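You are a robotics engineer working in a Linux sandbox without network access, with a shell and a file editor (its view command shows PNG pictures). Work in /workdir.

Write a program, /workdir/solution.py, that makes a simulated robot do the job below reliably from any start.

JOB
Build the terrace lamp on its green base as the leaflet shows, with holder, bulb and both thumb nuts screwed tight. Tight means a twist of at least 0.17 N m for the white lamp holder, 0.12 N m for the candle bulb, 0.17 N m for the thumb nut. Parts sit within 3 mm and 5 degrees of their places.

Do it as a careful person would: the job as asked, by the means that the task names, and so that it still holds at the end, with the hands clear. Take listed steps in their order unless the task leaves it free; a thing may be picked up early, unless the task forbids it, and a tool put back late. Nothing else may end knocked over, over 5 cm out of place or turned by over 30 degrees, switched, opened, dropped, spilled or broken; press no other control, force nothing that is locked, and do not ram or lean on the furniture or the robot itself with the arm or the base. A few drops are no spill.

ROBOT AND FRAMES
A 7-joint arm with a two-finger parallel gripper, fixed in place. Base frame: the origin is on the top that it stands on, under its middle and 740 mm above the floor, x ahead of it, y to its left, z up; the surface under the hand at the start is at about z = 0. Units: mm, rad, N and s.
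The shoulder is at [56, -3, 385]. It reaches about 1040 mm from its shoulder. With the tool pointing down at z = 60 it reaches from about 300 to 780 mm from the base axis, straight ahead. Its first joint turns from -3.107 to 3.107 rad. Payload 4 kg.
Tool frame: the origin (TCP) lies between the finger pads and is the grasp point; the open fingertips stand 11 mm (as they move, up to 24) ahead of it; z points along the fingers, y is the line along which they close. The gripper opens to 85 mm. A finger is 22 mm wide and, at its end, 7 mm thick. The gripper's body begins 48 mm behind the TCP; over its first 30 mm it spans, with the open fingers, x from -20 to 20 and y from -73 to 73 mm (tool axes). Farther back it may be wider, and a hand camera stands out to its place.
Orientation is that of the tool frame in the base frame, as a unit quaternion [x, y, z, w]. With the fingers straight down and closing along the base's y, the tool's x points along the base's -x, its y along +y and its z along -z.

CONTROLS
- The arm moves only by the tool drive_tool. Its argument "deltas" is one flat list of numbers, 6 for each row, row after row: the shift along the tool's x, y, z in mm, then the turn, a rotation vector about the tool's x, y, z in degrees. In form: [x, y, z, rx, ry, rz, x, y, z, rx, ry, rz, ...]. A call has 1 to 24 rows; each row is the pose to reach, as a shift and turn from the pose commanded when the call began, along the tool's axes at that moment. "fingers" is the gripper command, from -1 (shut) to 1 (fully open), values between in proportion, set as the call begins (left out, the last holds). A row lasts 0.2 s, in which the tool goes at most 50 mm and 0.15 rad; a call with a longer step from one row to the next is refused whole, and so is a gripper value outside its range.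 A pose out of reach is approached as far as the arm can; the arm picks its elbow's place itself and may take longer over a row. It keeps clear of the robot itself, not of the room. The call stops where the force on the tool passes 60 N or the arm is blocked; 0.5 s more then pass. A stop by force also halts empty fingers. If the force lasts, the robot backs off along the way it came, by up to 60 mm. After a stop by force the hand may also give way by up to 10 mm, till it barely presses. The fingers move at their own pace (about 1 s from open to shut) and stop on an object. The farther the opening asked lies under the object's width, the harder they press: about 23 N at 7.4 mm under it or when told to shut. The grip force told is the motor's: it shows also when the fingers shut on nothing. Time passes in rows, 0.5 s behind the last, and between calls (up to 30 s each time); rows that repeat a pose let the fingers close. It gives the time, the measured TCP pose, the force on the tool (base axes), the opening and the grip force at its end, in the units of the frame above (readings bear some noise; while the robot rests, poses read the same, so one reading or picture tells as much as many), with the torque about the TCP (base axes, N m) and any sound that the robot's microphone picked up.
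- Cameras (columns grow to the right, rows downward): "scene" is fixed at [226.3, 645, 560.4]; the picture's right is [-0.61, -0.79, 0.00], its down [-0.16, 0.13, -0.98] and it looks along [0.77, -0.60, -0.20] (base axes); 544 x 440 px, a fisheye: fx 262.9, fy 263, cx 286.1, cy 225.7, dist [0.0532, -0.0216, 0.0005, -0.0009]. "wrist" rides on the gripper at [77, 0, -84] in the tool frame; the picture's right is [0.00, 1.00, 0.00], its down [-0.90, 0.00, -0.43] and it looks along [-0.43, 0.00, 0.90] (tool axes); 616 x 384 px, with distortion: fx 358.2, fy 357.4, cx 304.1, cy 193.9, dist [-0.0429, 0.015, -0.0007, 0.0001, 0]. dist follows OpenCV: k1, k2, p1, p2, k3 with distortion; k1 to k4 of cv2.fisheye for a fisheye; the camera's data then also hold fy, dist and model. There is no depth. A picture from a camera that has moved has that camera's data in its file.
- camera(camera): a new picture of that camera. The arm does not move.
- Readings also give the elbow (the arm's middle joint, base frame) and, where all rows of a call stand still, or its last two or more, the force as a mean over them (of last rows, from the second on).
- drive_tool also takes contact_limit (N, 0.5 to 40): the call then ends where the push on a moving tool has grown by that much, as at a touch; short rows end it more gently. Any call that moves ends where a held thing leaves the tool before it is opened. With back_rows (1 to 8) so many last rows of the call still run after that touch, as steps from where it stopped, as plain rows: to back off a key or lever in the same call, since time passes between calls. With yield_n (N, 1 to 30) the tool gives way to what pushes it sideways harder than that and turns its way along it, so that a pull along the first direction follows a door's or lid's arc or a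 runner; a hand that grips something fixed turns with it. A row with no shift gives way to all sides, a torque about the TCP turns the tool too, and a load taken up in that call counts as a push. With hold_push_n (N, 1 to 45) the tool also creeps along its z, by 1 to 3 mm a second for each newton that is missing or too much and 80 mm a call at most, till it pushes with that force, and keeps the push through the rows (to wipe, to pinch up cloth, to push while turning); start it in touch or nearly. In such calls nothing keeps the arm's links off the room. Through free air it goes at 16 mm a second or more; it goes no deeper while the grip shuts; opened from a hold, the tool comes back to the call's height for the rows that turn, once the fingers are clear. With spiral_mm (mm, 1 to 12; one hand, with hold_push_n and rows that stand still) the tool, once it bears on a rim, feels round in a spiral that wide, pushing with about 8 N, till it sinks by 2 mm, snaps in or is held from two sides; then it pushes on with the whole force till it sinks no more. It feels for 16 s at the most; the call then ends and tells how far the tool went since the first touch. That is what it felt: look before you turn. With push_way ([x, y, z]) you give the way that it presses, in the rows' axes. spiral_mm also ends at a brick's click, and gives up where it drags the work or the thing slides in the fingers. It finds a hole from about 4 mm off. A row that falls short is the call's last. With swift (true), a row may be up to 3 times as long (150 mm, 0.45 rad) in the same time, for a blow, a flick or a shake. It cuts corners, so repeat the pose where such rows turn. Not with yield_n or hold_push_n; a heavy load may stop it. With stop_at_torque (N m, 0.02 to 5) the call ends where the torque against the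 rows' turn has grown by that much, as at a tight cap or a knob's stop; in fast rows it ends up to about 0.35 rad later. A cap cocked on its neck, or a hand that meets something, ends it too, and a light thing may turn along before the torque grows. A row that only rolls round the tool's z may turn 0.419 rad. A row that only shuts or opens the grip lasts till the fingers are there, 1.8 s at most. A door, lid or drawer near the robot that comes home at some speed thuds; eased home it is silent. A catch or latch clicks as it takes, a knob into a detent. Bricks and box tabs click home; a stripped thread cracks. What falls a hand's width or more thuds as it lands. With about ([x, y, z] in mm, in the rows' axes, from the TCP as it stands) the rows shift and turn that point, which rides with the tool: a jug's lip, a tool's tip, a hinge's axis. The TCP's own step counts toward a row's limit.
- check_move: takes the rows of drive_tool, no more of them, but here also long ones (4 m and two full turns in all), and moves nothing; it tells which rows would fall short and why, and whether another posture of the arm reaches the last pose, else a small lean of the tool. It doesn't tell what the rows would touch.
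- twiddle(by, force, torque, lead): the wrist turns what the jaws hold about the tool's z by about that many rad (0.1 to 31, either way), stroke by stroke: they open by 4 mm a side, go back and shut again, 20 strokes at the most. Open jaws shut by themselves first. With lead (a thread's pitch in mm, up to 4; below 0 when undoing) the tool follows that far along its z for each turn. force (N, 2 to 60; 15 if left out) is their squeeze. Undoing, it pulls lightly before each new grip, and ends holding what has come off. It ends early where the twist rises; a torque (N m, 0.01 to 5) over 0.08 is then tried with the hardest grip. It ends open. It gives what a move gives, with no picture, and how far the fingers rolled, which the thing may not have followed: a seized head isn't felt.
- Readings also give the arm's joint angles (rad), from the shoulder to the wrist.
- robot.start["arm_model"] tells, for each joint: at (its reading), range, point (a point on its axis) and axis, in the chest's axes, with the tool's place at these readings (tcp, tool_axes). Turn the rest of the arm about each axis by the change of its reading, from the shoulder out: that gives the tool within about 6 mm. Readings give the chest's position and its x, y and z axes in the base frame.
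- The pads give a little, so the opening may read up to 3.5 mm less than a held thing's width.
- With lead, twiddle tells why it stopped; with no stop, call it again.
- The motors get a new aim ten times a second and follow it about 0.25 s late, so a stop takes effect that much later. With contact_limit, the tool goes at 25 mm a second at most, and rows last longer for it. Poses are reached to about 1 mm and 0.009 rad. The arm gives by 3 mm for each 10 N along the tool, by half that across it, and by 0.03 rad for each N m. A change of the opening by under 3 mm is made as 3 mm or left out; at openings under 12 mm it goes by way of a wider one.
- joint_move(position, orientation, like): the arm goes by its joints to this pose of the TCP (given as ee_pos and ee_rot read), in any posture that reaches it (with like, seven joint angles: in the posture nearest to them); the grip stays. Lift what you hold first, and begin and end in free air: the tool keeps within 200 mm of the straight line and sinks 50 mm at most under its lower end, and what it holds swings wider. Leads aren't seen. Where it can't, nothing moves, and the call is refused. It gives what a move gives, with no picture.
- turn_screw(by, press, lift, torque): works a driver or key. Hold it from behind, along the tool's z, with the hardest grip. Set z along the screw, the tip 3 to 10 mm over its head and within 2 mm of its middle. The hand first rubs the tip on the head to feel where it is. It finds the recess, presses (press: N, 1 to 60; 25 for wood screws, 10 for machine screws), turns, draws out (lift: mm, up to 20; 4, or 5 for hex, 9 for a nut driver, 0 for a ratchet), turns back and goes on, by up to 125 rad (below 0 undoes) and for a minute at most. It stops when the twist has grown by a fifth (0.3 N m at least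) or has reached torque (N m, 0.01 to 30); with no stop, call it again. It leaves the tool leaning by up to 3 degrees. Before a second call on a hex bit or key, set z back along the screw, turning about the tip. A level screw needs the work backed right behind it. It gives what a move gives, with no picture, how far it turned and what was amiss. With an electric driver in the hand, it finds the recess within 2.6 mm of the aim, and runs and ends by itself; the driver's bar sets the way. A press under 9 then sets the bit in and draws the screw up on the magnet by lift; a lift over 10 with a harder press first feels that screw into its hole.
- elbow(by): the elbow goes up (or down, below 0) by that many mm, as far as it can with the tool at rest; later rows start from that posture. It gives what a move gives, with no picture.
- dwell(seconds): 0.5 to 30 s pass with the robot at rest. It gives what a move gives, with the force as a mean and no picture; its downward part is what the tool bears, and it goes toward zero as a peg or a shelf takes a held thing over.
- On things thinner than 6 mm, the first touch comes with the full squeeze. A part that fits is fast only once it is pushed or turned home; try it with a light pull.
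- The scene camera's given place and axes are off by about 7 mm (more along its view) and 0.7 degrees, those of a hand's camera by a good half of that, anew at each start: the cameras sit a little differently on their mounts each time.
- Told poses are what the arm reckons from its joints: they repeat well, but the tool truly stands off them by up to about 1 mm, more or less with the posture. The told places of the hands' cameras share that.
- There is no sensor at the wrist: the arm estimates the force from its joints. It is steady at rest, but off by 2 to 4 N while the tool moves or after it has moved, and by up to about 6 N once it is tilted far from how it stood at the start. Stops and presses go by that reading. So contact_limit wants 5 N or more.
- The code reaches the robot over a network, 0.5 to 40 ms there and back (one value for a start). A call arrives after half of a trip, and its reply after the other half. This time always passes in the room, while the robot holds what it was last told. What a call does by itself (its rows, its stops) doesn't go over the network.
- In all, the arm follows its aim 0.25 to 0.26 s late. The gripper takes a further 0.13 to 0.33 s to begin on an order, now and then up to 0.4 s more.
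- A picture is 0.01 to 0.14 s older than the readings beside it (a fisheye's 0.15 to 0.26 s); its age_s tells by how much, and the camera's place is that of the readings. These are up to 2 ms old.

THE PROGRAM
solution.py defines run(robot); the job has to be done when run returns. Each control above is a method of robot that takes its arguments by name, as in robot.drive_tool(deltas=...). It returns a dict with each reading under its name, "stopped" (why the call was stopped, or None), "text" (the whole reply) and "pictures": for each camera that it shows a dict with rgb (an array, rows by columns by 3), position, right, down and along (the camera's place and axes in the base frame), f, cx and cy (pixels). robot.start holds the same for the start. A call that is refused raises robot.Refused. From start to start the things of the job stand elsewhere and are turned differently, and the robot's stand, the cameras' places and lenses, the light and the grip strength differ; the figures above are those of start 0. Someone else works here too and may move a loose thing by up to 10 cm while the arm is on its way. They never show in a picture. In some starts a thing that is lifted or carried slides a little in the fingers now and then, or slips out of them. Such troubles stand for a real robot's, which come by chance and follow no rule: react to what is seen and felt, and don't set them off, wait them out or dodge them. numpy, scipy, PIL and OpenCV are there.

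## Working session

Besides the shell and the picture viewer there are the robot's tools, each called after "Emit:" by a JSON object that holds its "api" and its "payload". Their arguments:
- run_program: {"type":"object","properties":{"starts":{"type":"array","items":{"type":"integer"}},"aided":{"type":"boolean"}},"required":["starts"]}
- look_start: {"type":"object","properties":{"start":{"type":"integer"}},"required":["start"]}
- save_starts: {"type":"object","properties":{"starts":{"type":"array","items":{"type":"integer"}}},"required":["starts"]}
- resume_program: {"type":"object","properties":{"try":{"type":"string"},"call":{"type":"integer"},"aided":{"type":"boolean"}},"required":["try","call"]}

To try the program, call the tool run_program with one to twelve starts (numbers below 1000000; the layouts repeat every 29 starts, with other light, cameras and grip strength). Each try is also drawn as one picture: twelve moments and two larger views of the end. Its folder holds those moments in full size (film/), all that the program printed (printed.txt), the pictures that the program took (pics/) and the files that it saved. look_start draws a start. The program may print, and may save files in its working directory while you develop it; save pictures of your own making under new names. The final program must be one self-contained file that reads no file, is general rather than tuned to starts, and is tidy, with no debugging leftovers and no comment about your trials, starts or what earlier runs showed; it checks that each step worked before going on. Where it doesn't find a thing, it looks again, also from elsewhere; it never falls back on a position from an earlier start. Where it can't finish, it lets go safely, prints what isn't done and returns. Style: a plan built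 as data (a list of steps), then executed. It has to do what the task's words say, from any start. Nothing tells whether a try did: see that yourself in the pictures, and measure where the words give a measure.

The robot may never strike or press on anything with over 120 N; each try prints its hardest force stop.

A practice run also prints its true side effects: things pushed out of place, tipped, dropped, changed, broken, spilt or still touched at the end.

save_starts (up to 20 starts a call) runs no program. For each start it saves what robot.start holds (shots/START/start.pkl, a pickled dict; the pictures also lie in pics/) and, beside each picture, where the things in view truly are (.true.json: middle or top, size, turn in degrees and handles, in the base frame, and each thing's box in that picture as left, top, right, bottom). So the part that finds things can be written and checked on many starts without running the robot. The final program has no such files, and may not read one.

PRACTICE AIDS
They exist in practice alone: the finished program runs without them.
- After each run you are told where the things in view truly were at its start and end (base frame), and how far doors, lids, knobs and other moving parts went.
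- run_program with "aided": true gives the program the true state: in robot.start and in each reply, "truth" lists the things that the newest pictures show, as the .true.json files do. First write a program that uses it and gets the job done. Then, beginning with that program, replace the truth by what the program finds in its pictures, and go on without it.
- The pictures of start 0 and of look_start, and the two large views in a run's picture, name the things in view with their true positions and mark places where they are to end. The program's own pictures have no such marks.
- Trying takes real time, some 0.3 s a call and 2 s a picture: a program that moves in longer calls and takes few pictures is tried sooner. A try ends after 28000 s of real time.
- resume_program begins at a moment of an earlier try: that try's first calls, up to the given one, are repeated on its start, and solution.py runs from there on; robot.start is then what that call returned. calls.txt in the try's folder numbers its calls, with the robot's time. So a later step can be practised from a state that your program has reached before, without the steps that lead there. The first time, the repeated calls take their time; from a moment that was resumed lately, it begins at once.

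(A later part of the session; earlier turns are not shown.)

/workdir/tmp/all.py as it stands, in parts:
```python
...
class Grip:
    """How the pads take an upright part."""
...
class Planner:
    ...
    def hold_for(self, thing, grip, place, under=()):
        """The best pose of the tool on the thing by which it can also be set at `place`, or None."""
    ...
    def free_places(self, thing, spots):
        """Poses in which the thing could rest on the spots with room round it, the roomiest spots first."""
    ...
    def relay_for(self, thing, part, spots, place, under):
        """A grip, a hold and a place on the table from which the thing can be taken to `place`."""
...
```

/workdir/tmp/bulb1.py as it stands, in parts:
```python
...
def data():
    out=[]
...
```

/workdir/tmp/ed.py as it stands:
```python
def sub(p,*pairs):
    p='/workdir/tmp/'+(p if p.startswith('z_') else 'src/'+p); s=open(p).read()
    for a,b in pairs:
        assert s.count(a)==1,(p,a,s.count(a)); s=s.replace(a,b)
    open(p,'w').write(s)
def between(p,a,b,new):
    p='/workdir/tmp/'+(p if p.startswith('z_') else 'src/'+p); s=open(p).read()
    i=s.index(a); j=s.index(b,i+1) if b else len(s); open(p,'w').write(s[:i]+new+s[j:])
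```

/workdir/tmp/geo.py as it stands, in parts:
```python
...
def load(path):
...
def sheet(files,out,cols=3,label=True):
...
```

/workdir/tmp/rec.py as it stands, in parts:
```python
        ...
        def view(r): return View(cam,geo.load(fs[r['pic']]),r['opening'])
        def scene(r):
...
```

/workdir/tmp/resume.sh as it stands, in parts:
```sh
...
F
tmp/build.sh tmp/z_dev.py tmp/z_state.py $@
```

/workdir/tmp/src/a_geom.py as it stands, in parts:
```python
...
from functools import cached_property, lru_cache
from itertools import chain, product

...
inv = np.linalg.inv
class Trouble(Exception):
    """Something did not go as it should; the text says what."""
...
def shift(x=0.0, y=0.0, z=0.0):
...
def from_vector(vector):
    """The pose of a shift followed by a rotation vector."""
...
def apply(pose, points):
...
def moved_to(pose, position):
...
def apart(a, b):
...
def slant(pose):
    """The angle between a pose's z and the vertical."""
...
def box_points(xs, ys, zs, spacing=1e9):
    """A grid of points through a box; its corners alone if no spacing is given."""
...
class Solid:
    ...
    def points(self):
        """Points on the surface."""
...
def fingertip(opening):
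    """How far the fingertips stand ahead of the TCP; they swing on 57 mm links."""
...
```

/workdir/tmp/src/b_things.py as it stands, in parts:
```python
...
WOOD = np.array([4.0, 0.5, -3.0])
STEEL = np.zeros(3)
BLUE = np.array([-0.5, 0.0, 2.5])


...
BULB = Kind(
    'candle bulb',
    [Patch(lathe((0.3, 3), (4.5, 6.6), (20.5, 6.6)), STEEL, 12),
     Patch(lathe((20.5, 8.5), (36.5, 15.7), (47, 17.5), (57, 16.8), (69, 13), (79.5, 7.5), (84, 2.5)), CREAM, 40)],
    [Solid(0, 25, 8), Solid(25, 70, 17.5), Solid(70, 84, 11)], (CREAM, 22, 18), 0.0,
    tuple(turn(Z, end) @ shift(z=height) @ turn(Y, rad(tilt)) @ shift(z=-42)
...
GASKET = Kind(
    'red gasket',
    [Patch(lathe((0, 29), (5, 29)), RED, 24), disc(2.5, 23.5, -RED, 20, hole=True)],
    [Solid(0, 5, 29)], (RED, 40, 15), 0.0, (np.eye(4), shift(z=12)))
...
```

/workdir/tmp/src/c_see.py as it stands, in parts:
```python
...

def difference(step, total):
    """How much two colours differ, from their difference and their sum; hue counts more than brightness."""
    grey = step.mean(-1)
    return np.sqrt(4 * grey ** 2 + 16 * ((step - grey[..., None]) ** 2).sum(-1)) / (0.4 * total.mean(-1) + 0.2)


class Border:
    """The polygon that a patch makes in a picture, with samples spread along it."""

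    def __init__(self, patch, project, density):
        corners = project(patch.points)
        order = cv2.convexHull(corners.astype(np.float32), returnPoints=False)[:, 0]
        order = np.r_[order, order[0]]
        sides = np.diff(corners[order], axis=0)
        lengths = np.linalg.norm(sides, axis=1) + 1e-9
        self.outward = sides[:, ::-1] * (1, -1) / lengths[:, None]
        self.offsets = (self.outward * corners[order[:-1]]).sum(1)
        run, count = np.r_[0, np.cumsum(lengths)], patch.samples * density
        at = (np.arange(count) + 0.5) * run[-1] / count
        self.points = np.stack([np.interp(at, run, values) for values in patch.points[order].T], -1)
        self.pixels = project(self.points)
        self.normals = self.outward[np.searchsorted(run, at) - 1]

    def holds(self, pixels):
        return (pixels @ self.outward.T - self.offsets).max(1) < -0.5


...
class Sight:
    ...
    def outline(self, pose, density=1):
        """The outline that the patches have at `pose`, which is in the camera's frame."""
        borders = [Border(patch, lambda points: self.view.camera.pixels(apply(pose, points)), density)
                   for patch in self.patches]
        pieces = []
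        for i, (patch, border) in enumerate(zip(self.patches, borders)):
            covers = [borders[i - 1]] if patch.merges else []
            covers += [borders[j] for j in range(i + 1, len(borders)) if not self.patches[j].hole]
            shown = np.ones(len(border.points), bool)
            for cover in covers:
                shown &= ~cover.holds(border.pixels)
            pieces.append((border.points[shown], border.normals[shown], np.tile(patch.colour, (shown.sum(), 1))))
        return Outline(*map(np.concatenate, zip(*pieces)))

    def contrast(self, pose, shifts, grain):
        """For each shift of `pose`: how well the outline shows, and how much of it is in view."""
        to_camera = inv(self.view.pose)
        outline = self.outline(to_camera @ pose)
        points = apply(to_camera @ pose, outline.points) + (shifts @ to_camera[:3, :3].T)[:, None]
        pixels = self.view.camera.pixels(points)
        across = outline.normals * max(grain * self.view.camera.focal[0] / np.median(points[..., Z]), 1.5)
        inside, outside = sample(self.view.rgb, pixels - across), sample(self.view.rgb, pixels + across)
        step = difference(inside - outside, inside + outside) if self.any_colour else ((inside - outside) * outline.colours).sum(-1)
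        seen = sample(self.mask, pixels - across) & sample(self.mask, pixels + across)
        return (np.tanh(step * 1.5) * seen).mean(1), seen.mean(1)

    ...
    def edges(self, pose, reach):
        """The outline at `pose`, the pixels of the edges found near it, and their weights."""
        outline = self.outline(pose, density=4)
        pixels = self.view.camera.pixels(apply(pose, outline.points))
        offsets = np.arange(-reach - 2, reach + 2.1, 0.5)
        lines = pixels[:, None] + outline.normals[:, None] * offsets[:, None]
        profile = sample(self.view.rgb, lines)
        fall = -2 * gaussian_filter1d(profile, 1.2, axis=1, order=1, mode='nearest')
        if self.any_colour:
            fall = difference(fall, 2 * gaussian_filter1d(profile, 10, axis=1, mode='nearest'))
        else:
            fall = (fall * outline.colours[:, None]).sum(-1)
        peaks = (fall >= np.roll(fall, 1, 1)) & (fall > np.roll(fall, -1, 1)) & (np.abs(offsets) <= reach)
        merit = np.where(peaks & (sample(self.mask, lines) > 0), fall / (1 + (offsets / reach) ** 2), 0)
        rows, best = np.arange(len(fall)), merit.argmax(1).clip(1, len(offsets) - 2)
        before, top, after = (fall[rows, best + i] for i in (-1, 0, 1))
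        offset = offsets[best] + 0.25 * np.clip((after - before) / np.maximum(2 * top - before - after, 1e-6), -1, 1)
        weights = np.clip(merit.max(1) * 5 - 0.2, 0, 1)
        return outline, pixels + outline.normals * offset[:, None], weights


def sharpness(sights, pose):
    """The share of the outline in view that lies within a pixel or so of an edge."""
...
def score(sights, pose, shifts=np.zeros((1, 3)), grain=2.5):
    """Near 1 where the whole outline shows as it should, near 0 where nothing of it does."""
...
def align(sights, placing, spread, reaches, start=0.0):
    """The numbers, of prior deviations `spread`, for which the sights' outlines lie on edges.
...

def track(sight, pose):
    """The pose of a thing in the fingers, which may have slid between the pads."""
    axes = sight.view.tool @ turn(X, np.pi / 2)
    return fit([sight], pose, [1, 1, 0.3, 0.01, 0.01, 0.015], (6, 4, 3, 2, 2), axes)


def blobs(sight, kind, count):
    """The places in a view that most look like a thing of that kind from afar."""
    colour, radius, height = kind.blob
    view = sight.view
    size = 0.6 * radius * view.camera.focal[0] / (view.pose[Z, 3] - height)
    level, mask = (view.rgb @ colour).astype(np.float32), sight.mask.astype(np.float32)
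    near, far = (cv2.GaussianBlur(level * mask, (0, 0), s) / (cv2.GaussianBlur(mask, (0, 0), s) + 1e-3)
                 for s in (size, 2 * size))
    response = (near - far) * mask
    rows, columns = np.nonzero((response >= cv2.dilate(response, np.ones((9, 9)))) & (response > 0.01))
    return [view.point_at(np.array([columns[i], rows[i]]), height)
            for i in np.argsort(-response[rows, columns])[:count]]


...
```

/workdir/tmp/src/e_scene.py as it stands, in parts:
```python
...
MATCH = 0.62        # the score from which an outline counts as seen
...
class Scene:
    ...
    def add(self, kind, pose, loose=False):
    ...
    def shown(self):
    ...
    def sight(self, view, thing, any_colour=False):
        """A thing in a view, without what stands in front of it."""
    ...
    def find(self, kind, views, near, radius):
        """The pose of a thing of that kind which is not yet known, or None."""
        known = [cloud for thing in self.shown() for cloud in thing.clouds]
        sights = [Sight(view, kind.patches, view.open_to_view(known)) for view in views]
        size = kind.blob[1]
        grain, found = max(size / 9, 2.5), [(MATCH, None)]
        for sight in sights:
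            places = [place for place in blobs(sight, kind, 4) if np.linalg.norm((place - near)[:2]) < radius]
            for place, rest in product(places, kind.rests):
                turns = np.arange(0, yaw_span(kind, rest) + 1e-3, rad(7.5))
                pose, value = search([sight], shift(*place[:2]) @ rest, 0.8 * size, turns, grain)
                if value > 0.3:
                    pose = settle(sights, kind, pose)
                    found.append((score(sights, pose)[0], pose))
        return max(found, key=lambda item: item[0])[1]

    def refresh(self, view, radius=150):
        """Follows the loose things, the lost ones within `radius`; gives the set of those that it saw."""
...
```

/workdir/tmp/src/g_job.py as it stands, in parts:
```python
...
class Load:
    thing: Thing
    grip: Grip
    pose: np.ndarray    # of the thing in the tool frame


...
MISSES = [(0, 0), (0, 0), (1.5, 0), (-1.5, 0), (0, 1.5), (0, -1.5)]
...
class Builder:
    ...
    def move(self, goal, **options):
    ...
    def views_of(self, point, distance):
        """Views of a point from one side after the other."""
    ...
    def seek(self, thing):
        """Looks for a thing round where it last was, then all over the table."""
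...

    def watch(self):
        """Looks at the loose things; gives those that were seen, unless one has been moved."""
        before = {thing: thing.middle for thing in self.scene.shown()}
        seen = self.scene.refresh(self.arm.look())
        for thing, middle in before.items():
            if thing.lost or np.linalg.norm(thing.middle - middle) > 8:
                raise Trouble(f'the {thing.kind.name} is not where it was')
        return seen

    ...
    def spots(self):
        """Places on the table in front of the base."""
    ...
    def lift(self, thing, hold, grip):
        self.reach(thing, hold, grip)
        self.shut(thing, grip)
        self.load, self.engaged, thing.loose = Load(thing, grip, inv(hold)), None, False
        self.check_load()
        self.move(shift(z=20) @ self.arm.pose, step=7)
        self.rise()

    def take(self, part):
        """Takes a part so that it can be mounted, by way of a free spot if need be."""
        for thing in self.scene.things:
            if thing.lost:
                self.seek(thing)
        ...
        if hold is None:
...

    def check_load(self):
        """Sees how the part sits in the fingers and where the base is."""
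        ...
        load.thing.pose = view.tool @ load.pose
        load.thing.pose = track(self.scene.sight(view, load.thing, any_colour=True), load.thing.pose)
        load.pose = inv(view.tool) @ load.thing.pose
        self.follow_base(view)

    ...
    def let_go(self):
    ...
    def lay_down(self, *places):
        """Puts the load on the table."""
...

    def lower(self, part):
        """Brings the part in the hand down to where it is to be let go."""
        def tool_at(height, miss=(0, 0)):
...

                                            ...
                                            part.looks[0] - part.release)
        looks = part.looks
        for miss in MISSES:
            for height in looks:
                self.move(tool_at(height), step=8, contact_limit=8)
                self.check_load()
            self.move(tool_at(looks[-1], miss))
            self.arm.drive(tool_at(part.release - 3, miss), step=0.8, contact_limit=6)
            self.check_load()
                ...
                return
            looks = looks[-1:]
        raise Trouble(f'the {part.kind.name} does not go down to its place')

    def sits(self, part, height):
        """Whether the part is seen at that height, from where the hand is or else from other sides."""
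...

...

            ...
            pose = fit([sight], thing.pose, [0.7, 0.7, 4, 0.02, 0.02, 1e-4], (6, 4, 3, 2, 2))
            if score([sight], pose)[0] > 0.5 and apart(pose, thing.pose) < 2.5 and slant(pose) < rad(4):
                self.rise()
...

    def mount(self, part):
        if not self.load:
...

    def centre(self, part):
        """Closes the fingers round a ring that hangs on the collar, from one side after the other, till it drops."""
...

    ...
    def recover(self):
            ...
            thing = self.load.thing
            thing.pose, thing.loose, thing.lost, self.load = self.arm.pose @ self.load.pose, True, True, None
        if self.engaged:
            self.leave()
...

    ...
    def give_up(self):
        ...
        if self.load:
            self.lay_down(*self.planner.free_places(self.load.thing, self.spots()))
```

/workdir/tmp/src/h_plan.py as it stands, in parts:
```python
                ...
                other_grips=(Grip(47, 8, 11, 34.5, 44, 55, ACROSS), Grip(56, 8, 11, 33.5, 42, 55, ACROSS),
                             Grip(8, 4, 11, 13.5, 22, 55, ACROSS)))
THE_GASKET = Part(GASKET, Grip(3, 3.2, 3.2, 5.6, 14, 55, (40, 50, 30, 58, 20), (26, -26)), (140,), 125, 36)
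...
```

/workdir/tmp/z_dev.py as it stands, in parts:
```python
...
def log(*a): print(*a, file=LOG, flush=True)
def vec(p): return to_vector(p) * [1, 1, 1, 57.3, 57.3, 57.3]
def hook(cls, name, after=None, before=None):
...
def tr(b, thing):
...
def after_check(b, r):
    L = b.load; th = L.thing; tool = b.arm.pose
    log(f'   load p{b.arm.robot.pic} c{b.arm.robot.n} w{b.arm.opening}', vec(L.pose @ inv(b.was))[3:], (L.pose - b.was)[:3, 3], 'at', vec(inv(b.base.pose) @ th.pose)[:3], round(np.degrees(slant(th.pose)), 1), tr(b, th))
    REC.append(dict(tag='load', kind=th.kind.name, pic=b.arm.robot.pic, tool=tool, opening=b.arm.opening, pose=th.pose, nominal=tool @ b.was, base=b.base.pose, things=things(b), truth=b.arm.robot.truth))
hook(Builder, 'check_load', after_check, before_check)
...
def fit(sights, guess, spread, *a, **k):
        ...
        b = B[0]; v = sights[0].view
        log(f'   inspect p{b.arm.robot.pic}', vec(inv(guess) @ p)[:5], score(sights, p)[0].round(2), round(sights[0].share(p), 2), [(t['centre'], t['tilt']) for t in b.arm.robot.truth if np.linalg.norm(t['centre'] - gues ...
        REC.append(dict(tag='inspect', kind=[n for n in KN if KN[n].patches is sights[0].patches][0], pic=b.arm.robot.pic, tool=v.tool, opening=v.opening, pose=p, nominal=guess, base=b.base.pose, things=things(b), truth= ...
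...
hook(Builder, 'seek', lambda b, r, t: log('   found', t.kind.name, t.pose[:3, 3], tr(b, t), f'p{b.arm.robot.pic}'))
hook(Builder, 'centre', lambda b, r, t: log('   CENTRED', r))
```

```bash
cd /workdir/tmp; python - <<'F'
from ed import *
sub('a_geom.py',('from itertools import chain, product','from itertools import chain, islice, product'))
sub('b_things.py',('STEEL = np.zeros(3)\nBLUE = np.array([-0.5, 0.0, 2.5])','BLUE = np.array([-0.5, 0.0, 2.5])\nANY_COLOUR = np.zeros(3)'),('(20.5, 6.6)), STEEL, 12)','(20.5, 6.6)), ANY_COLOUR, 12)'))
between('c_see.py','def difference(','class Border','''def standing_out(step, total, colours):
    """How much one side of a border has of the expected colours, from the sides' difference and sum."""
    level = (step * colours).sum(-1)
    plain = np.broadcast_to(~colours.any(-1), level.shape)
    grey = step[plain].mean(-1)
    hue = ((step[plain] - grey[:, None]) ** 2).sum(-1)
    level[plain] = np.sqrt(4 * grey ** 2 + 16 * hue) / (0.4 * total[plain].mean(-1) + 0.2)
    return level


''')
sub('c_see.py',('''            pieces.append((border.points[shown], border.normals[shown], np.tile(patch.colour, (shown.sum(), 1))))
''','''            colour = ANY_COLOUR if self.any_colour else patch.colour
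            pieces.append((border.points[shown], border.normals[shown], np.tile(colour, (shown.sum(), 1))))
'''),
('''        step = difference(inside - outside, inside + outside) if self.any_colour else ((inside - outside) * outline.colours).sum(-1)
''','''        step = standing_out(inside - outside, inside + outside, outline.colours)
'''),
('''        fall = -2 * gaussian_filter1d(profile, 1.2, axis=1, order=1, mode='nearest')
        if self.any_colour:
            fall = difference(fall, 2 * gaussian_filter1d(profile, 10, axis=1, mode='nearest'))
        else:
            fall = (fall * outline.colours[:, None]).sum(-1)
''','''        fall = standing_out(-2 * gaussian_filter1d(profile, 1.2, axis=1, order=1, mode='nearest'),
                            2 * gaussian_filter1d(profile, 10, axis=1, mode='nearest'), outline.colours[:, None])
'''))
between('c_see.py','def track(','def blobs(','''def track(sight, gripped):
    """The pose of a thing in the fingers: close to `gripped`, unless it has clearly slid or tipped."""
    def pose_for(numbers):
        return pads @ from_vector(numbers) @ inv(pads) @ gripped

    def fitted(spread, start=0.0):
        return pose_for(align([sight], lambda numbers: [to_camera @ pose_for(numbers)], spread, (4, 3, 2, 2), start))

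    pads, to_camera = sight.view.tool @ shift(z=fingertip(sight.view.opening) - 8), inv(sight.view.pose)
    slides, starts = box_points((-7, 7), (0, 0), (-7, 7), spacing=1), []
    for tip in box_points((-0.07, 0.07), (-0.07, 0.07), (0, 0), spacing=0.07) @ (inv(pads) @ gripped)[:3, :3].T:
        merits = score([sight], pose_for(np.r_[0, 0, 0, tip]), slides @ pads[:3, :3].T, 0.9)
        merits -= 0.001 * (slides ** 2).sum(1) + 1.2 * tip @ tip
        starts.append((merits.max(), np.r_[slides[merits.argmax()], tip]))
    starts.sort(key=lambda item: -item[0])
    poses = [fitted([1, 0.3, 1, 0.02, 0.02, 0.02])]
    poses += [fitted([2, 0.5, 2, 0.05, 0.05, 0.05], start) for _, start in starts[:3]]
    return poses[np.argmax([score([sight], pose, grain=0.5)[0] for pose in poses] + np.array([0.1, 0, 0, 0]))]


''')
sub('e_scene.py',('''        grain, found = max(size / 9, 2.5), [(MATCH, None)]
''','''        grain, found = max(size / 9, 2.5), []
'''),('''                    found.append((score(sights, pose)[0], pose))
        return max(found, key=lambda item: item[0])[1]
''','''                    found.append((score(sights, pose)[0], pose))
        found = [(value + sharpness(sights, pose), pose) for value, pose in found if value > MATCH]
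        return max(found, key=lambda item: item[0])[1] if found else None
'''))
sub('g_job.py',('''    pose: np.ndarray    # of the thing in the tool frame
''','''    gripped: np.ndarray     # the thing's pose in the tool frame when the fingers shut
    pose: np.ndarray        # the same, as last seen
'''),
('''        self.load, self.engaged, thing.loose = Load(thing, grip, inv(hold)), None, False
''','''        x, _, z = (inv(self.arm.pose) @ thing.pose)[:3, 3]
        gripped = moved_to(inv(hold), (x, inv(hold)[Y, 3], z))
        self.load, self.engaged, thing.loose = Load(thing, grip, gripped, gripped), None, False
'''),
('''        load.thing.pose = track(self.scene.sight(view, load.thing, any_colour=True), load.thing.pose)
''','''        load.thing.pose = track(self.scene.sight(view, load.thing, any_colour=True), view.tool @ load.gripped)
'''),
('''    def watch(self):''','''    def examine(self, thing):
        """Tells from close by how a thing lies that can rest in more than one way."""
        views = list(islice(self.views_of(thing.middle, 240), 2))
        thing.lost = True
        pose = self.scene.find(thing.kind, views, thing.middle, 150)
        if pose is None:
            raise Trouble(f'the {thing.kind.name} is not where it was')
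        thing.pose, thing.lost = pose, False

    def watch(self):'''),
('''            if score([sight], pose)[0] > 0.5 and apart''','''            if sharpness([sight], pose) > 0.45 and apart'''),
('''            thing.pose, thing.loose, thing.lost, self.load = self.arm.pose @ self.load.pose, True, True, None
''','''            thing.loose, thing.lost, self.load = True, True, None
'''),
('''            self.lay_down(*self.planner.free_places(self.load.thing, self.spots()))
''','''            self.put_aside()
'''),
('''    def lower(self, part):''','''    def put_aside(self):
        self.lay_down(*self.planner.free_places(self.load.thing, self.spots()))

    def lower(self, part):'''))
between('g_job.py','    def take(','    def check_load(','''    def take(self, part, thing):
        """Takes a thing so that it can be mounted, by way of a free spot if need be."""
        for other in self.scene.things:
            if other.lost:
                self.seek(other)
        if len(thing.kind.rests) > 1:
            self.examine(thing)
        place, under = self.place(part, part.release), self.under(part)
        hold = self.planner.hold_for(thing, part.grip, place, under)
        if hold is None:
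            grip, hold, stop = self.planner.relay_for(thing, part, self.spots(), place, under)
            self.lift(thing, hold, grip)
            self.lay_down(stop)
            return self.take(part, thing)
        self.lift(thing, hold, part.grip)

''')
sub('g_job.py',('''        looks = part.looks
        for miss in MISSES:
            for height in looks:
                self.move(tool_at(height), step=8, contact_limit=8)
                self.check_load()
            self.move(tool_at(looks[-1], miss))
''','''        for height in part.looks:
            self.move(tool_at(height), step=8, contact_limit=8)
            self.check_load()
        for miss in MISSES:
            self.move(tool_at(part.looks[-1], miss))
'''),('''            looks = looks[-1:]
''','''            self.move(tool_at(part.looks[-1]), step=4)
            self.check_load()
'''))
between('g_job.py','    def mount(','    def centre(','''    def accept(self, part, thing):
        """Counts the thing as mounted if it is seen in its place."""
        self.mounted[part], thing.loose, thing.lost = thing, False, False
        if not (self.sits(part, part.release if part.thread else part.seat)
                or part.kind is GASKET and self.centre(part)):
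            self.mounted.pop(part).loose = True
        return part in self.mounted

    def mount(self, part):
        if self.load:
            self.put_aside()
        place = self.place(part, part.release)
        thing = min((thing for thing in self.scene.things if thing.loose and thing.kind is part.kind),
                    key=lambda thing: apart(thing.pose, place))
        if thing.lost and apart(thing.pose, place) < 30 and self.accept(part, thing):
            return
        self.take(part, thing)
        self.lower(part)
        self.let_go()
        if not self.accept(part, thing):
            raise Trouble(f'the {part.kind.name} is not seen in its place')

''')
sub('h_plan.py',('Grip(8, 4, 11, 13.5','Grip(6, 4, 11, 13.5'))
sub('z_dev.py',("score(sights, p)[0].round(2)","round(sharpness(sights, p), 2)"),
("hook(Builder, 'centre'","hook(Builder, 'examine', lambda b, r, t: log('   examined', round(np.degrees(slant(t.pose))), tr(b, t), f'p{b.arm.robot.pic}'))\nhook(Builder, 'centre'"),
("nominal=tool @ b.was","nominal=tool @ L.gripped"),("vec(L.pose @ inv(b.was))[3:], (L.pose - b.was)[:3, 3]","vec(L.pose @ inv(L.gripped))[3:], (L.pose - L.gripped)[:3, 3]"))
F
./build.sh tmp/z_dev.py; cat > chk.py <<'F'
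from bulb1 import *
seen=set()
for n,sc,b,T,V in data():
    s=int(n.split('start')[1])
    if s in seen: continue
    seen.add(s); b.lost=True; p=sc.find(BULB,V,b.middle,500)
    print(s,None if p is None else round(np.linalg.norm(apply(p,np.array([[0,0,42.]]))[0]-T['centre'])+abs(np.degrees(slant(p))-T['tilt']),1),end=' | ')
F
python chk.py
```

```text
1561 solution.py
0 0.7 | 1 2.1 | 2 1.7 | 3 33.6 | 12 1.4 | 13 1.0 | 14 1.0 | 15 1.4 | 16 1.5 | 17 1.4 | 18 1.4 | 19 1.1 | 20 1.6 | 21 2.4 | 22 32.8 | 23 2.8 | 24 2.6 | 25 0.9 | 26 0.7 | 27 1.5 | 28 31.5 | 
```

Emit:
{"api": "run_program", "payload": {"starts": [206,225,231,220,228,229,221,208,209,210], "aided": true}}

```text
start 206: the program ran to its end; ended at 1248 s after 761 calls; force stops 0; side effects: none; picture: runs/048_start206/film.png
truly, at the start (base frame, mm): red gasket middle [360.0, 230.0, 15.0], turned -90.0 degrees; lamp glass middle [473.0, 282.0, 56.0], turned -119.0 degrees; brass guard middle [849.0, 53.0, 64.0], turned -97.0 degrees; white lamp holder middle [661.0, -2.0, 16.0], turned -125.0 degrees; candle bulb middle [452.0, -29.0, 18.0], turned 155.0 degrees; thumb nut middle [398.0, 88.0, 7.0], turned 8.0 degrees; thumb nut middle [742.0, 177.0, 7.0], turned 168.0 degrees; leaflet middle [501.0, 473.0, 133.0], turned -8.0 degrees
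truly, at the end (base frame, mm): red gasket middle [541.0, 170.0, 39.0], turned -16.0 degrees; lamp glass middle [539.0, 170.0, 97.0], turned -135.0 degrees; brass guard middle [540.0, 170.0, 110.0], turned 0.0 degrees; candle bulb middle [540.0, 170.0, 92.0], turned 114.0 degrees; thumb nut middle [474.0, 170.0, 57.0], turned 152.0 degrees; thumb nut middle [606.0, 170.0, 57.0], turned -58.0 degrees
The lamp is built.

start 225: the program ran to its end; ended at 646 s after 289 calls; force stops 0; side effects: none; picture: runs/048_start225/film.png
truly, at the start (base frame, mm): red gasket middle [360.0, 130.0, 15.0], turned -90.0 degrees; lamp glass middle [714.0, 164.0, 56.0], turned -173.0 degrees; brass guard middle [851.0, 113.0, 64.0], turned -124.0 degrees; white lamp holder middle [438.0, 192.0, 16.0], turned -53.0 degrees; candle bulb middle [689.0, 67.0, 18.0], turned 140.0 degrees; thumb nut middle [363.0, 19.0, 7.0], turned -157.0 degrees; thumb nut middle [731.0, -40.0, 7.0], turned 9.0 degrees; leaflet middle [502.0, 347.0, 133.0], turned 4.0 degrees
truly, at the end (base frame, mm): red gasket middle [360.0, 130.0, 15.0], turned -90.0 degrees; lamp glass middle [714.0, 164.0, 56.0], turned -173.0 degrees; brass guard middle [851.0, 113.0, 64.0], turned -124.0 degrees; white lamp holder middle [540.0, 70.0, 52.0], turned -58.0 degrees; candle bulb middle [435.0, -80.0, 18.0], turned -54.0 degrees; thumb nut middle [363.0, 19.0, 7.0], turned -157.0 degrees; leaflet middle [502.0, 347.0, 133.0], turned 4.0 degrees
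Could not set the bulb in the holder: the candle bulb is not where it was.
Not done: set the bulb in the holder; screw the bulb tight; lay the gasket round the collar; stand the glass on the gasket; put the guard over the glass and the studs; set the first thumb nut on its stud; screw the first thumb nut tight; set the second thumb nut on its stud; screw the second thumb nut tight; take the hand away

start 231: the program did not end by itself; ended at 33872 s after 21279 calls; force stops 0; side effects: wl bulb is still touched; picture: runs/048_start231/film.png
truly, at the start (base frame, mm): red gasket middle [640.0, 170.0, 15.0], turned 90.0 degrees; lamp glass middle [280.0, 216.0, 56.0], turned -93.0 degrees; brass guard middle [153.0, 330.0, 64.0], turned 61.0 degrees; white lamp holder middle [395.0, 344.0, 16.0], turned -141.0 degrees; candle bulb middle [614.0, 360.0, 18.0], turned 72.0 degrees; thumb nut middle [443.0, 94.0, 7.0], turned -23.0 degrees; thumb nut middle [524.0, 355.0, 7.0], turned -12.0 degrees
truly, at the end (base frame, mm): red gasket middle [640.0, 170.0, 15.0], turned 90.0 degrees; lamp glass middle [280.0, 216.0, 56.0], turned -93.0 degrees; brass guard middle [153.0, 330.0, 64.0], turned 61.0 degrees; white lamp holder middle [460.0, 230.0, 52.0], turned -156.0 degrees; candle bulb middle [671.0, 450.0, 18.0], turned -124.0 degrees; thumb nut middle [443.0, 94.0, 7.0], turned -23.0 degrees; thumb nut middle [524.0, 355.0, 7.0], turned -12.0 degrees

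start 220: the program ran to its end; ended at 563 s after 337 calls; force stops 0; side effects: none; picture: runs/048_start220/film.png
truly, at the start (base frame, mm): red gasket middle [310.0, 180.0, 15.0], turned -90.0 degrees; lamp glass middle [381.0, 1.0, 56.0], turned -172.0 degrees; brass guard middle [809.0, 123.0, 64.0], turned -71.0 degrees; white lamp holder middle [552.0, -46.0, 16.0], turned -1.0 degrees; candle bulb middle [481.0, 259.0, 17.0], turned -123.0 degrees; thumb nut middle [592.0, 253.0, 7.0], turned 171.0 degrees; thumb nut middle [453.0, -48.0, 7.0], turned -5.0 degrees
truly, at the end (base frame, mm): red gasket middle [310.0, 180.0, 15.0], turned -90.0 degrees; lamp glass middle [381.0, 1.0, 56.0], turned -172.0 degrees; brass guard middle [809.0, 123.0, 64.0], turned -71.0 degrees; white lamp holder middle [552.0, -16.0, 15.0], turned 2.0 degrees; candle bulb middle [481.0, 259.0, 17.0], turned -123.0 degrees; thumb nut middle [592.0, 253.0, 7.0], turned 171.0 degrees; thumb nut middle [453.0, -48.0, 7.0], turned -5.0 degrees
Could not set the holder on the base: the white lamp holder is nowhere to be seen.
Not done: set the holder on the base; screw the holder tight; set the bulb in the holder; screw the bulb tight; lay the gasket round the collar; stand the glass on the gasket; put the guard over the glass and the studs; set the first thumb nut on its stud; screw the first thumb nut tight; set the second thumb nut on its stud; screw the second thumb nut tight; take the hand away

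start 228: the program ran to its end; ended at 1228 s after 777 calls; force stops 0; side effects: none; picture: runs/048_start228/film.png
truly, at the start (base frame, mm): red gasket middle [360.0, 330.0, 15.0], turned -90.0 degrees; lamp glass middle [687.0, 371.0, 56.0], turned -170.0 degrees; brass guard middle [786.0, 223.0, 64.0], turned -99.0 degrees; white lamp holder middle [404.0, 191.0, 16.0], turned -71.0 degrees; candle bulb middle [286.0, 489.0, 18.0], turned 85.0 degrees; thumb nut middle [600.0, 382.0, 7.0], turned -122.0 degrees; thumb nut middle [576.0, 127.0, 7.0], turned -46.0 degrees
truly, at the end (base frame, mm): red gasket middle [540.0, 269.0, 39.0], turned -53.0 degrees; lamp glass middle [540.0, 269.0, 97.0], turned -170.0 degrees; brass guard middle [540.0, 270.0, 110.0], turned 0.0 degrees; white lamp holder middle [540.0, 270.0, 52.0], turned -66.0 degrees; candle bulb middle [540.0, 270.0, 92.0], turned -45.0 degrees; thumb nut middle [474.0, 270.0, 57.0], turned -87.0 degrees; thumb nut middle [606.0, 270.0, 57.0], turned -101.0 degrees
The lamp is built.

start 229: the program ran to its end; ended at 1265 s after 780 calls; force stops 0; side effects: none; picture: runs/048_start229/film.png
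truly, at the start (base frame, mm): red gasket middle [488.0, -21.0, 15.0], turned -135.0 degrees; lamp glass middle [708.0, -190.0, 56.0], turned -15.0 degrees; brass guard middle [711.0, -459.0, 64.0], turned -175.0 degrees; white lamp holder middle [420.0, -239.0, 16.0], turned -14.0 degrees; candle bulb middle [408.0, 72.0, 18.0], turned -103.0 degrees; thumb nut middle [649.0, -113.0, 7.0], turned -151.0 degrees; thumb nut middle [710.0, -297.0, 7.0], turned 170.0 degrees; leaflet middle [808.0, -44.0, 133.0], turned -47.0 degrees
truly, at the end (base frame, mm): red gasket middle [573.0, -191.0, 39.0], turned 52.0 degrees; lamp glass middle [573.0, -191.0, 97.0], turned -15.0 degrees; brass guard middle [574.0, -191.0, 110.0], turned 135.0 degrees; white lamp holder middle [573.0, -191.0, 52.0], turned 7.0 degrees; candle bulb middle [573.0, -191.0, 92.0], turned 152.0 degrees; thumb nut middle [526.0, -144.0, 57.0], turned -95.0 degrees; thumb nut middle [619.0, -237.0, 57.0], turned -42.0 degrees
The lamp is built.

start 221: the program ran to its end; ended at 24956 s after 13544 calls; force stops 0; side effects: none; picture: runs/048_start221/film.png
truly, at the start (base frame, mm): red gasket middle [690.0, 120.0, 15.0], turned 90.0 degrees; lamp glass middle [310.0, 46.0, 56.0], turned -144.0 degrees; brass guard middle [332.0, 305.0, 64.0], turned 83.0 degrees; white lamp holder middle [439.0, 309.0, 16.0], turned 176.0 degrees; candle bulb middle [723.0, 214.0, 18.0], turned 119.0 degrees; thumb nut middle [497.0, 353.0, 7.0], turned 99.0 degrees; thumb nut middle [509.0, 39.0, 7.0], turned 107.0 degrees
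truly, at the end (base frame, mm): lamp glass middle [509.0, 180.0, 97.0], turned -144.0 degrees; brass guard middle [510.0, 181.0, 110.0], turned 0.0 degrees; white lamp holder middle [510.0, 180.0, 52.0], turned 158.0 degrees; candle bulb middle [510.0, 180.0, 92.0], turned 74.0 degrees; thumb nut middle [444.0, 180.0, 57.0], turned 162.0 degrees; thumb nut middle [576.0, 180.0, 57.0], turned 96.0 degrees
The lamp is built.

start 208: the program ran to its end; ended at 1222 s after 763 calls; force stops 0; side effects: none; picture: runs/048_start208/film.png
truly, at the start (base frame, mm): red gasket middle [360.0, 330.0, 15.0], turned -90.0 degrees; lamp glass middle [648.0, 389.0, 56.0], turned 105.0 degrees; brass guard middle [734.0, 143.0, 64.0], turned -113.0 degrees; white lamp holder middle [400.0, 266.0, 16.0], turned 180.0 degrees; candle bulb middle [392.0, 391.0, 18.0], turned -118.0 degrees; thumb nut middle [611.0, 91.0, 7.0], turned -7.0 degrees
truly, at the end (base frame, mm): red gasket middle [541.0, 270.0, 39.0], turned -157.0 degrees; lamp glass middle [540.0, 270.0, 97.0], turned 106.0 degrees; brass guard middle [540.0, 270.0, 110.0], turned -180.0 degrees; white lamp holder middle [540.0, 270.0, 52.0], turned -155.0 degrees; candle bulb middle [540.0, 270.0, 92.0], turned -75.0 degrees; thumb nut middle [474.0, 270.0, 57.0], turned -47.0 degrees; thumb nut middle [606.0, 270.0, 57.0], turned -101.0 degrees
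The lamp is built.

start 209: the program ran to its end; ended at 891 s after 443 calls; force stops 0; side effects: none; picture: runs/048_start209/film.png
truly, at the start (base frame, mm): red gasket middle [375.0, 134.0, 15.0], turned -45.0 degrees; lamp glass middle [698.0, 206.0, 56.0], turned -113.0 degrees; brass guard middle [747.0, 435.0, 64.0], turned -49.0 degrees; white lamp holder middle [347.0, 201.0, 16.0], turned 29.0 degrees; candle bulb middle [641.0, 42.0, 18.0], turned -70.0 degrees; thumb nut middle [446.0, 55.0, 7.0], turned -22.0 degrees; thumb nut middle [554.0, 369.0, 7.0], turned 138.0 degrees; leaflet middle [349.0, 452.0, 133.0], turned 47.0 degrees
truly, at the end (base frame, mm): red gasket middle [545.0, 220.0, 39.0], turned -161.0 degrees; lamp glass middle [544.0, 219.0, 97.0], turned -93.0 degrees; brass guard middle [781.0, 247.0, 40.0], turned -18.0 degrees; white lamp holder middle [544.0, 219.0, 52.0], turned 14.0 degrees; candle bulb middle [544.0, 219.0, 92.0], turned 105.0 degrees; thumb nut middle [446.0, 55.0, 7.0], turned -22.0 degrees; thumb nut middle [554.0, 369.0, 7.0], turned 138.0 degrees; leaflet middle [349.0, 452.0, 133.0], turned 47.0 degrees
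Could not put the guard over the glass and the studs: the brass guard is hidden from here.
Not done: put the guard over the glass and the studs; set the first thumb nut on its stud; screw the first thumb nut tight; set the second thumb nut on its stud; screw the second thumb nut tight; take the hand away

start 210: the program ran to its end; ended at 606 s after 273 calls; force stops 0; side effects: none; picture: runs/048_start210/film.png
truly, at the start (base frame, mm): red gasket middle [640.0, -230.0, 15.0], turned 90.0 degrees; lamp glass middle [313.0, -8.0, 56.0], turned 57.0 degrees; brass guard middle [163.0, -229.0, 64.0], turned 55.0 degrees; white lamp holder middle [620.0, -92.0, 16.0], turned -176.0 degrees; candle bulb middle [780.0, -150.0, 18.0], turned 79.0 degrees; thumb nut middle [479.0, 88.0, 7.0], turned -162.0 degrees; thumb nut middle [317.0, -140.0, 7.0], turned 26.0 degrees; leaflet middle [552.0, -379.0, 133.0], turned 178.0 degrees
truly, at the end (base frame, mm): red gasket middle [640.0, -230.0, 15.0], turned 90.0 degrees; lamp glass middle [313.0, -8.0, 56.0], turned 57.0 degrees; brass guard middle [163.0, -229.0, 64.0], turned 55.0 degrees; white lamp holder middle [460.0, -170.0, 52.0], turned 173.0 degrees; candle bulb middle [780.0, -150.0, 18.0], turned 79.0 degrees; thumb nut middle [479.0, 88.0, 7.0], turned -162.0 degrees; thumb nut middle [317.0, -140.0, 7.0], turned 26.0 degrees; leaflet middle [552.0, -379.0, 133.0], turned 178.0 degrees
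Could not set the bulb in the holder: the candle bulb is hidden from here.
Not done: set the bulb in the holder; screw the bulb tight; lay the gasket round the collar; stand the glass on the gasket; put the guard over the glass and the studs; set the first thumb nut on its stud; screw the first thumb nut tight; set the second thumb nut on its stud; screw the second thumb nut tight; take the hand away
```

```bash
cd /workdir; s() { echo "## $1"; sed -n "/$2/,\$p" runs/048_start$1/log.txt | tr -s ' ' | cut -c1-150 | head -$3; }; s 225 'set the bulb' 14; s 231 'set the bulb' 12; s 221 'set the bulb' 14; s 210 'set the bulb' 5; s 220 'set the holder' 7; s 209 'put the guard' 12; du -sh runs; df -h /workdir | tail -1
```

```text
## 225
== set the bulb in the holder c89 t241.4 cpu42
 examined 82 err [-12.7 0.7 -1. ] tilt 101 p26
 reach candle bulb [683.1 63.7 32.2] lean -6 q [-0. 1.3 0. 0.9 -0.3 1.1 0.2] c95
 TROUBLE the thumb nut is not where it was c99 p27 ['take', 'lift', 'reach', 'watch']
== set the bulb in the holder c101 t261.4 cpu43
 found thumb nut [731.3 -41.9 0. ] err [ 0.3 -1.9 0. ] tilt 0 p28
 examined 82 err [-12.7 0.6 -1. ] tilt 101 p30
 reach candle bulb [683. 63.6 32.2] lean -6 q [-0. 1.3 0. 0.9 -0.3 1.1 0.2] c111
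 reached err [-11.9 0.1 -1. ] tilt 101
 load p33 c123 w34.5 [0. 0.9 0.2] [-0.4 -0.2 1.1] at [-95. 2.2 9.8] 81.1 err [-12.4 -0.1 -1.4] tilt 101
 load p34 c133 w34.5 [0.8 2. 3.5] [-0.5 -2.8 1.9] at [ 1.3 -3.8 149.7] 3.5 err [ 0.4 1.1 -13.1] tilt 173
 load p35 c136 w34.5 [1.1 2. 4.2] [-0.3 -3.6 1.9] at [ 0.6 0.3 100.5] 0.8 err [ 1.2 0.2 -13.2] tilt 177
 load p36 c139 w34.5 [1.1 2.1 4.4] [-0.2 -3.8 1.8] at [ 0.2 -0.2 73.4] 0.2 err [ 1.1 0.7 -12.3] tilt 177
 load p37 c143 w34.5 [1. 4. 3.7] [ 0.5 -3.1 3.7] at [-2.3 -1.7 55. ] 1.8 err [ 1.6 0.6 -12.7] tilt 178
## 231
== set the bulb in the holder c101 t253.9 cpu44
 examined 101 err [-1.4 -0.4 0. ] tilt 101 p28
 reach candle bulb [617. 362.5 32.1] lean -1 q [0.6 1.3 0. 0.8 0. 1.1 0. ] c108
 reached err [-1.1 -0.2 0. ] tilt 101
 load p31 c120 w34.6 [-0. -0.5 0.1] [ 0.4 -0.1 -1.5] at [119.1 106.5 27. ] 102.0 err [-0.8 -0.2 0.7] tilt 101
 load p32 c125 w34.6 [-0. -0.4 0.1] [ 0.3 -0. -1.4] at [239.5 191.1 179.6] 101.3 err [0.2 0. 0.8] tilt 101
 examined 101 err [1. 0.4 0. ] tilt 101 p35
 reach candle bulb [663.6 452.3 31.6] lean 2 q [ 0.6 1.3 0. 0.8 -0. 0.8 -1.4] c140
 reached err [0.5 0.7 0. ] tilt 101
 load p38 c152 w34.6 [-0.1 -1. -0.8] [ 0.5 -0.7 0.1] at [240.7 192.4 26.2] 100.9 err [ 1. -0. 0.7] tilt 102
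 load p39 c157 w34.6 [-0.1 -0.7 -1. ] [ 0.3 -0.8 -0.1] at [240.2 191.7 180.7] 101.6 err [ 0.8 -0.6 0.7] tilt 102
 examined 101 err [ 1. -0.1 0. ] tilt 101 p42
## 221
== set the bulb in the holder c103 t256.2 cpu43
 examined 101 err [ 0.4 -0.3 0. ] tilt 102 p30
 reach candle bulb [713.2 224.1 29.9] lean 2 q [ 0.3 1.2 0. 1.2 -0.1 0.5 -1.3] c112
 reached err [ 0.7 -0. 0. ] tilt 102
 load p33 c124 w34.7 [-0. -0.9 -0.1] [ 0.8 -0.1 0.3] at [-234.9 2.1 26.2] 100.7 err [0.5 0. 0.7] tilt 102
 load p34 c129 w34.7 [-0. -0.8 -0.2] [ 0.1 -0.1 0. ] at [-238.1 -191.1 181.5] 101.8 err [-0.1 0.3 0.3] tilt 103
 examined 102 err [-0.1 -1. 0. ] tilt 101 p37
 reach candle bulb [715.5 402.7 31.6] lean 2 q [ 0.5 1.4 0. 0.7 -0.1 0.9 -1.2] c144
 reached err [-0.2 -0.1 0. ] tilt 101
 load p40 c156 w34.7 [ 0.2 -1.8 -0. ] [ 2.2 -0. 0. ] at [-243.9 -194.1 26.5] 99.8 err [ 0.8 -0.3 0.7] tilt 101
 load p41 c161 w34.7 [ 0. -1. 0.2] [0.7 0.2 0.3] at [-238.2 -192.7 180.4] 102.0 err [0. 1. 0.] tilt 103
 examined 102 err [ 0.5 -0.8 0. ] tilt 101 p44
 reach candle bulb [715. 400.1 31.6] lean 2 q [ 0.5 1.4 0. 0.7 -0.1 0.8 -1.2] c176
 reached err [0.3 0.2 0. ] tilt 101
## 210
== set the bulb in the holder c83 t236.9 cpu33
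 examined 101 err [-0.4 -0.5 0. ] tilt 101 p24
 reach candle bulb [ 748. -182.9 42.6] lean -27 q [-0.5 1.4 0. 0.6 -0.6 1.2 -1.8] c93
 TROUBLE the candle bulb is hidden from here c103 p26 ['mount', 'take', 'lift', 'reach']
== set the bulb in the holder c105 t281.2 cpu36
## 220
== set the holder on the base c35 t65.0 cpu39
 reach white lamp holder [552.2 -46.3 39.7] lean 0 q [-0.1 1. 0. 1.7 0. 0.5 0.1] c35
 reached err [-0.4 0. -0.5] tilt 0
 load p14 c47 w30.0 [-0. -0.3 0. ] [-0.1 0. -0.3] at [ 61. -166.2 0.1] 0.3 err [-0.5 0. -0.1] tilt 0
 [49] drive_tool stop: stopped in row 4: the held thing left the tool; the commanded pose is [0.1, -0.6, 0.2] 
 TROUBLE stopped in row 4: the held thing left the tool; the commanded pose is now the measured one c49 p14 ['lift', 'rise', 'move', 'expect_no']
== set the holder on the base c51 t112.5 cpu40
## 209
== put the guard over the glass and the studs c223 t525.1 cpu45
 reach brass guard [743.1 432.5 140.1] lean 30 q [ 0.5 1.1 0. 0.9 -0.2 0.5 0.3] c223
 reached err [-0.5 0.3 -0.5] tilt 0
 load p57 c235 w23.5 [ 0.2 -0. 0.1] [ 0.2 -0.4 -0.4] at [295.8 9.2 0. ] 0.2 err [-0.2 0.2 -0. ] tilt 0
 load p58 c242 w23.5 [-0.1 -0.2 0.1] [-0.8 0.1 0.2] at [ -0.3 0.5 159.4] 0.2 err [0. 0.3 2.3] tilt 0
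 load p59 c245 w23.5 [-0. -0.2 0.1] [-0.8 0. 0.1] at [ -0.2 0.3 159.6] 0.2 err [0.2 0.3 2.5] tilt 0
 load p60 c248 w23.5 [-0.1 -0.3 0. ] [-1.3 0.2 -0.3] at [ 0.1 0.7 100.5] 0.2 err [-0.1 0.5 2.4] tilt 0
 load p61 c251 w23.5 [-0.1 -0.5 0. ] [-1.3 0.1 -0.4] at [ 0.6 0.1 64.2] 0.4 err [-0.2 0.1 3.1] tilt 1
 [253] drive_tool stop: stopped in row 22: the force on the tool changed by as much as was ask [0.1, -1.3, 1.4] 
 load p62 c255 w23.5 [-0.2 -0.7 -0. ] [-1.6 0.4 -0.7] at [-0.2 -0.2 49.1] 0.2 err [-0.6 -0. 3. ] tilt 0
 load p63 c258 w23.5 [-0.2 -0.6 -0. ] [-1.6 0.4 -0.8] at [ 0.1 -0.1 64. ] 0.3 err [-0.8 0.1 2.9] tilt 0
 [260] drive_tool stop: stopped in row 21: the force on the tool changed by as much as was ask [-0.3, -1.5, 1.8] 
3.5G	runs
/dev/vda        252G  5.1G   77G   7% /
```

```bash
cd /workdir; for s in 221 231; do ls runs/048_start$s/pics/* | grep -E '/[0-9]{4,}_' | xargs rm -f; done; grep -n -E 'TROUBLE|found|left the|thud|REFUSED' runs/048_start209/log.txt | tr -s ' ' | cut -c1-150 | head -12; awk '/c260|\[260\]/{f=1} f' runs/048_start209/log.txt | grep -v 'stop: stopped in row .*changed' | tr -s ' ' | cut -c1-120 | sed -n '8,22p'; cd tmp; python - <<'F'
from dev import *
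P=lambda s:sorted(glob.glob(f'/workdir/runs/048_start{s}/pics/*wrist.png'))
geo.sheet([cv2.imread(P(s)[i]) for s,i in [(225,25),(225,26),(225,27),(210,25),(210,26),(220,15)]],'/workdir/tmp/a.png',3)
F
```

```text
80: TROUBLE the brass guard does not go down to its place c293 p73 ['mount', 'lower']
82: [297] joint_move stop: the held thing left the tool; the commanded pose is now the measured o [0.9, -2.5, 1.4] 
83: TROUBLE the held thing left the tool; the commanded pose is now the measured one c297 p73 ['lay_down', 'carry_over', 'travel', 'expect_no']
91: TROUBLE the brass guard is hidden from here c321 p80 ['mount', 'take', 'lift', 'reach']
99: TROUBLE the brass guard is hidden from here c345 p87 ['mount', 'take', 'lift', 'reach']
107: TROUBLE the brass guard is hidden from here c369 p94 ['mount', 'take', 'lift', 'reach']
115: TROUBLE the brass guard is hidden from here c393 p101 ['mount', 'take', 'lift', 'reach']
123: TROUBLE the brass guard is hidden from here c417 p108 ['mount', 'take', 'lift', 'reach']
131: TROUBLE the brass guard is hidden from here c441 p115 ['mount', 'take', 'lift', 'reach']
 load p71 c286 w23.2 [0. 0. 0.] [-0. -0.1 0.1] at [-0.6 -0.2 63.9] 0.3 err [ 0. -0.1 3.8] tilt 0
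 load p72 c290 w23.5 [-0.3 -0.5 -0.2] [-1.2 0.8 -0.5] at [ 0. -1.1 49.1] 0.5 err [-0.6 0.2 3. ] tilt 1
 load p73 c293 w23.5 [-0.2 -0.4 -0.1] [-1.1 0.5 -0.4] at [-0.5 1. 63.8] 0.1 err [ 0.2 -0.3 2.7] tilt 0
 TROUBLE the brass guard does not go down to its place c293 p73 ['mount', 'lower']
== put the guard over the glass and the studs c295 t612.8 cpu48
 [297] joint_move stop: the held thing left the tool; the commanded pose is now the measured o [0.9, -2.5, 1.4] 
 TROUBLE the held thing left the tool; the commanded pose is now the measured one c297 p73 ['lay_down', 'carry_over', 't
== put the guard over the glass and the studs c299 t617.7 cpu48
 inspect p74 [-0. -0. 0. -0. 0.] 0.01 0.22 []
 inspect p75 [ 0. -0. 0. -0. -0.] 0.0 0.43 []
 inspect p76 [-0. -0. -0. -0. 0.] 0.0 0.61 []
 inspect p77 [-0.7 -0. 3.2 -0. 0.7] 0.06 0.6 []
 inspect p78 [-0. -0. -0. -0. 0.] 0.01 0.43 []
 reach brass guard [544.1 219. 186.5] lean 0 q [ 0.4 0.7 0. 1.5 -0. 0.9 0.1] c314
 TROUBLE the brass guard is hidden from here c321 p80 ['mount', 'take', 'lift', 'reach']
```

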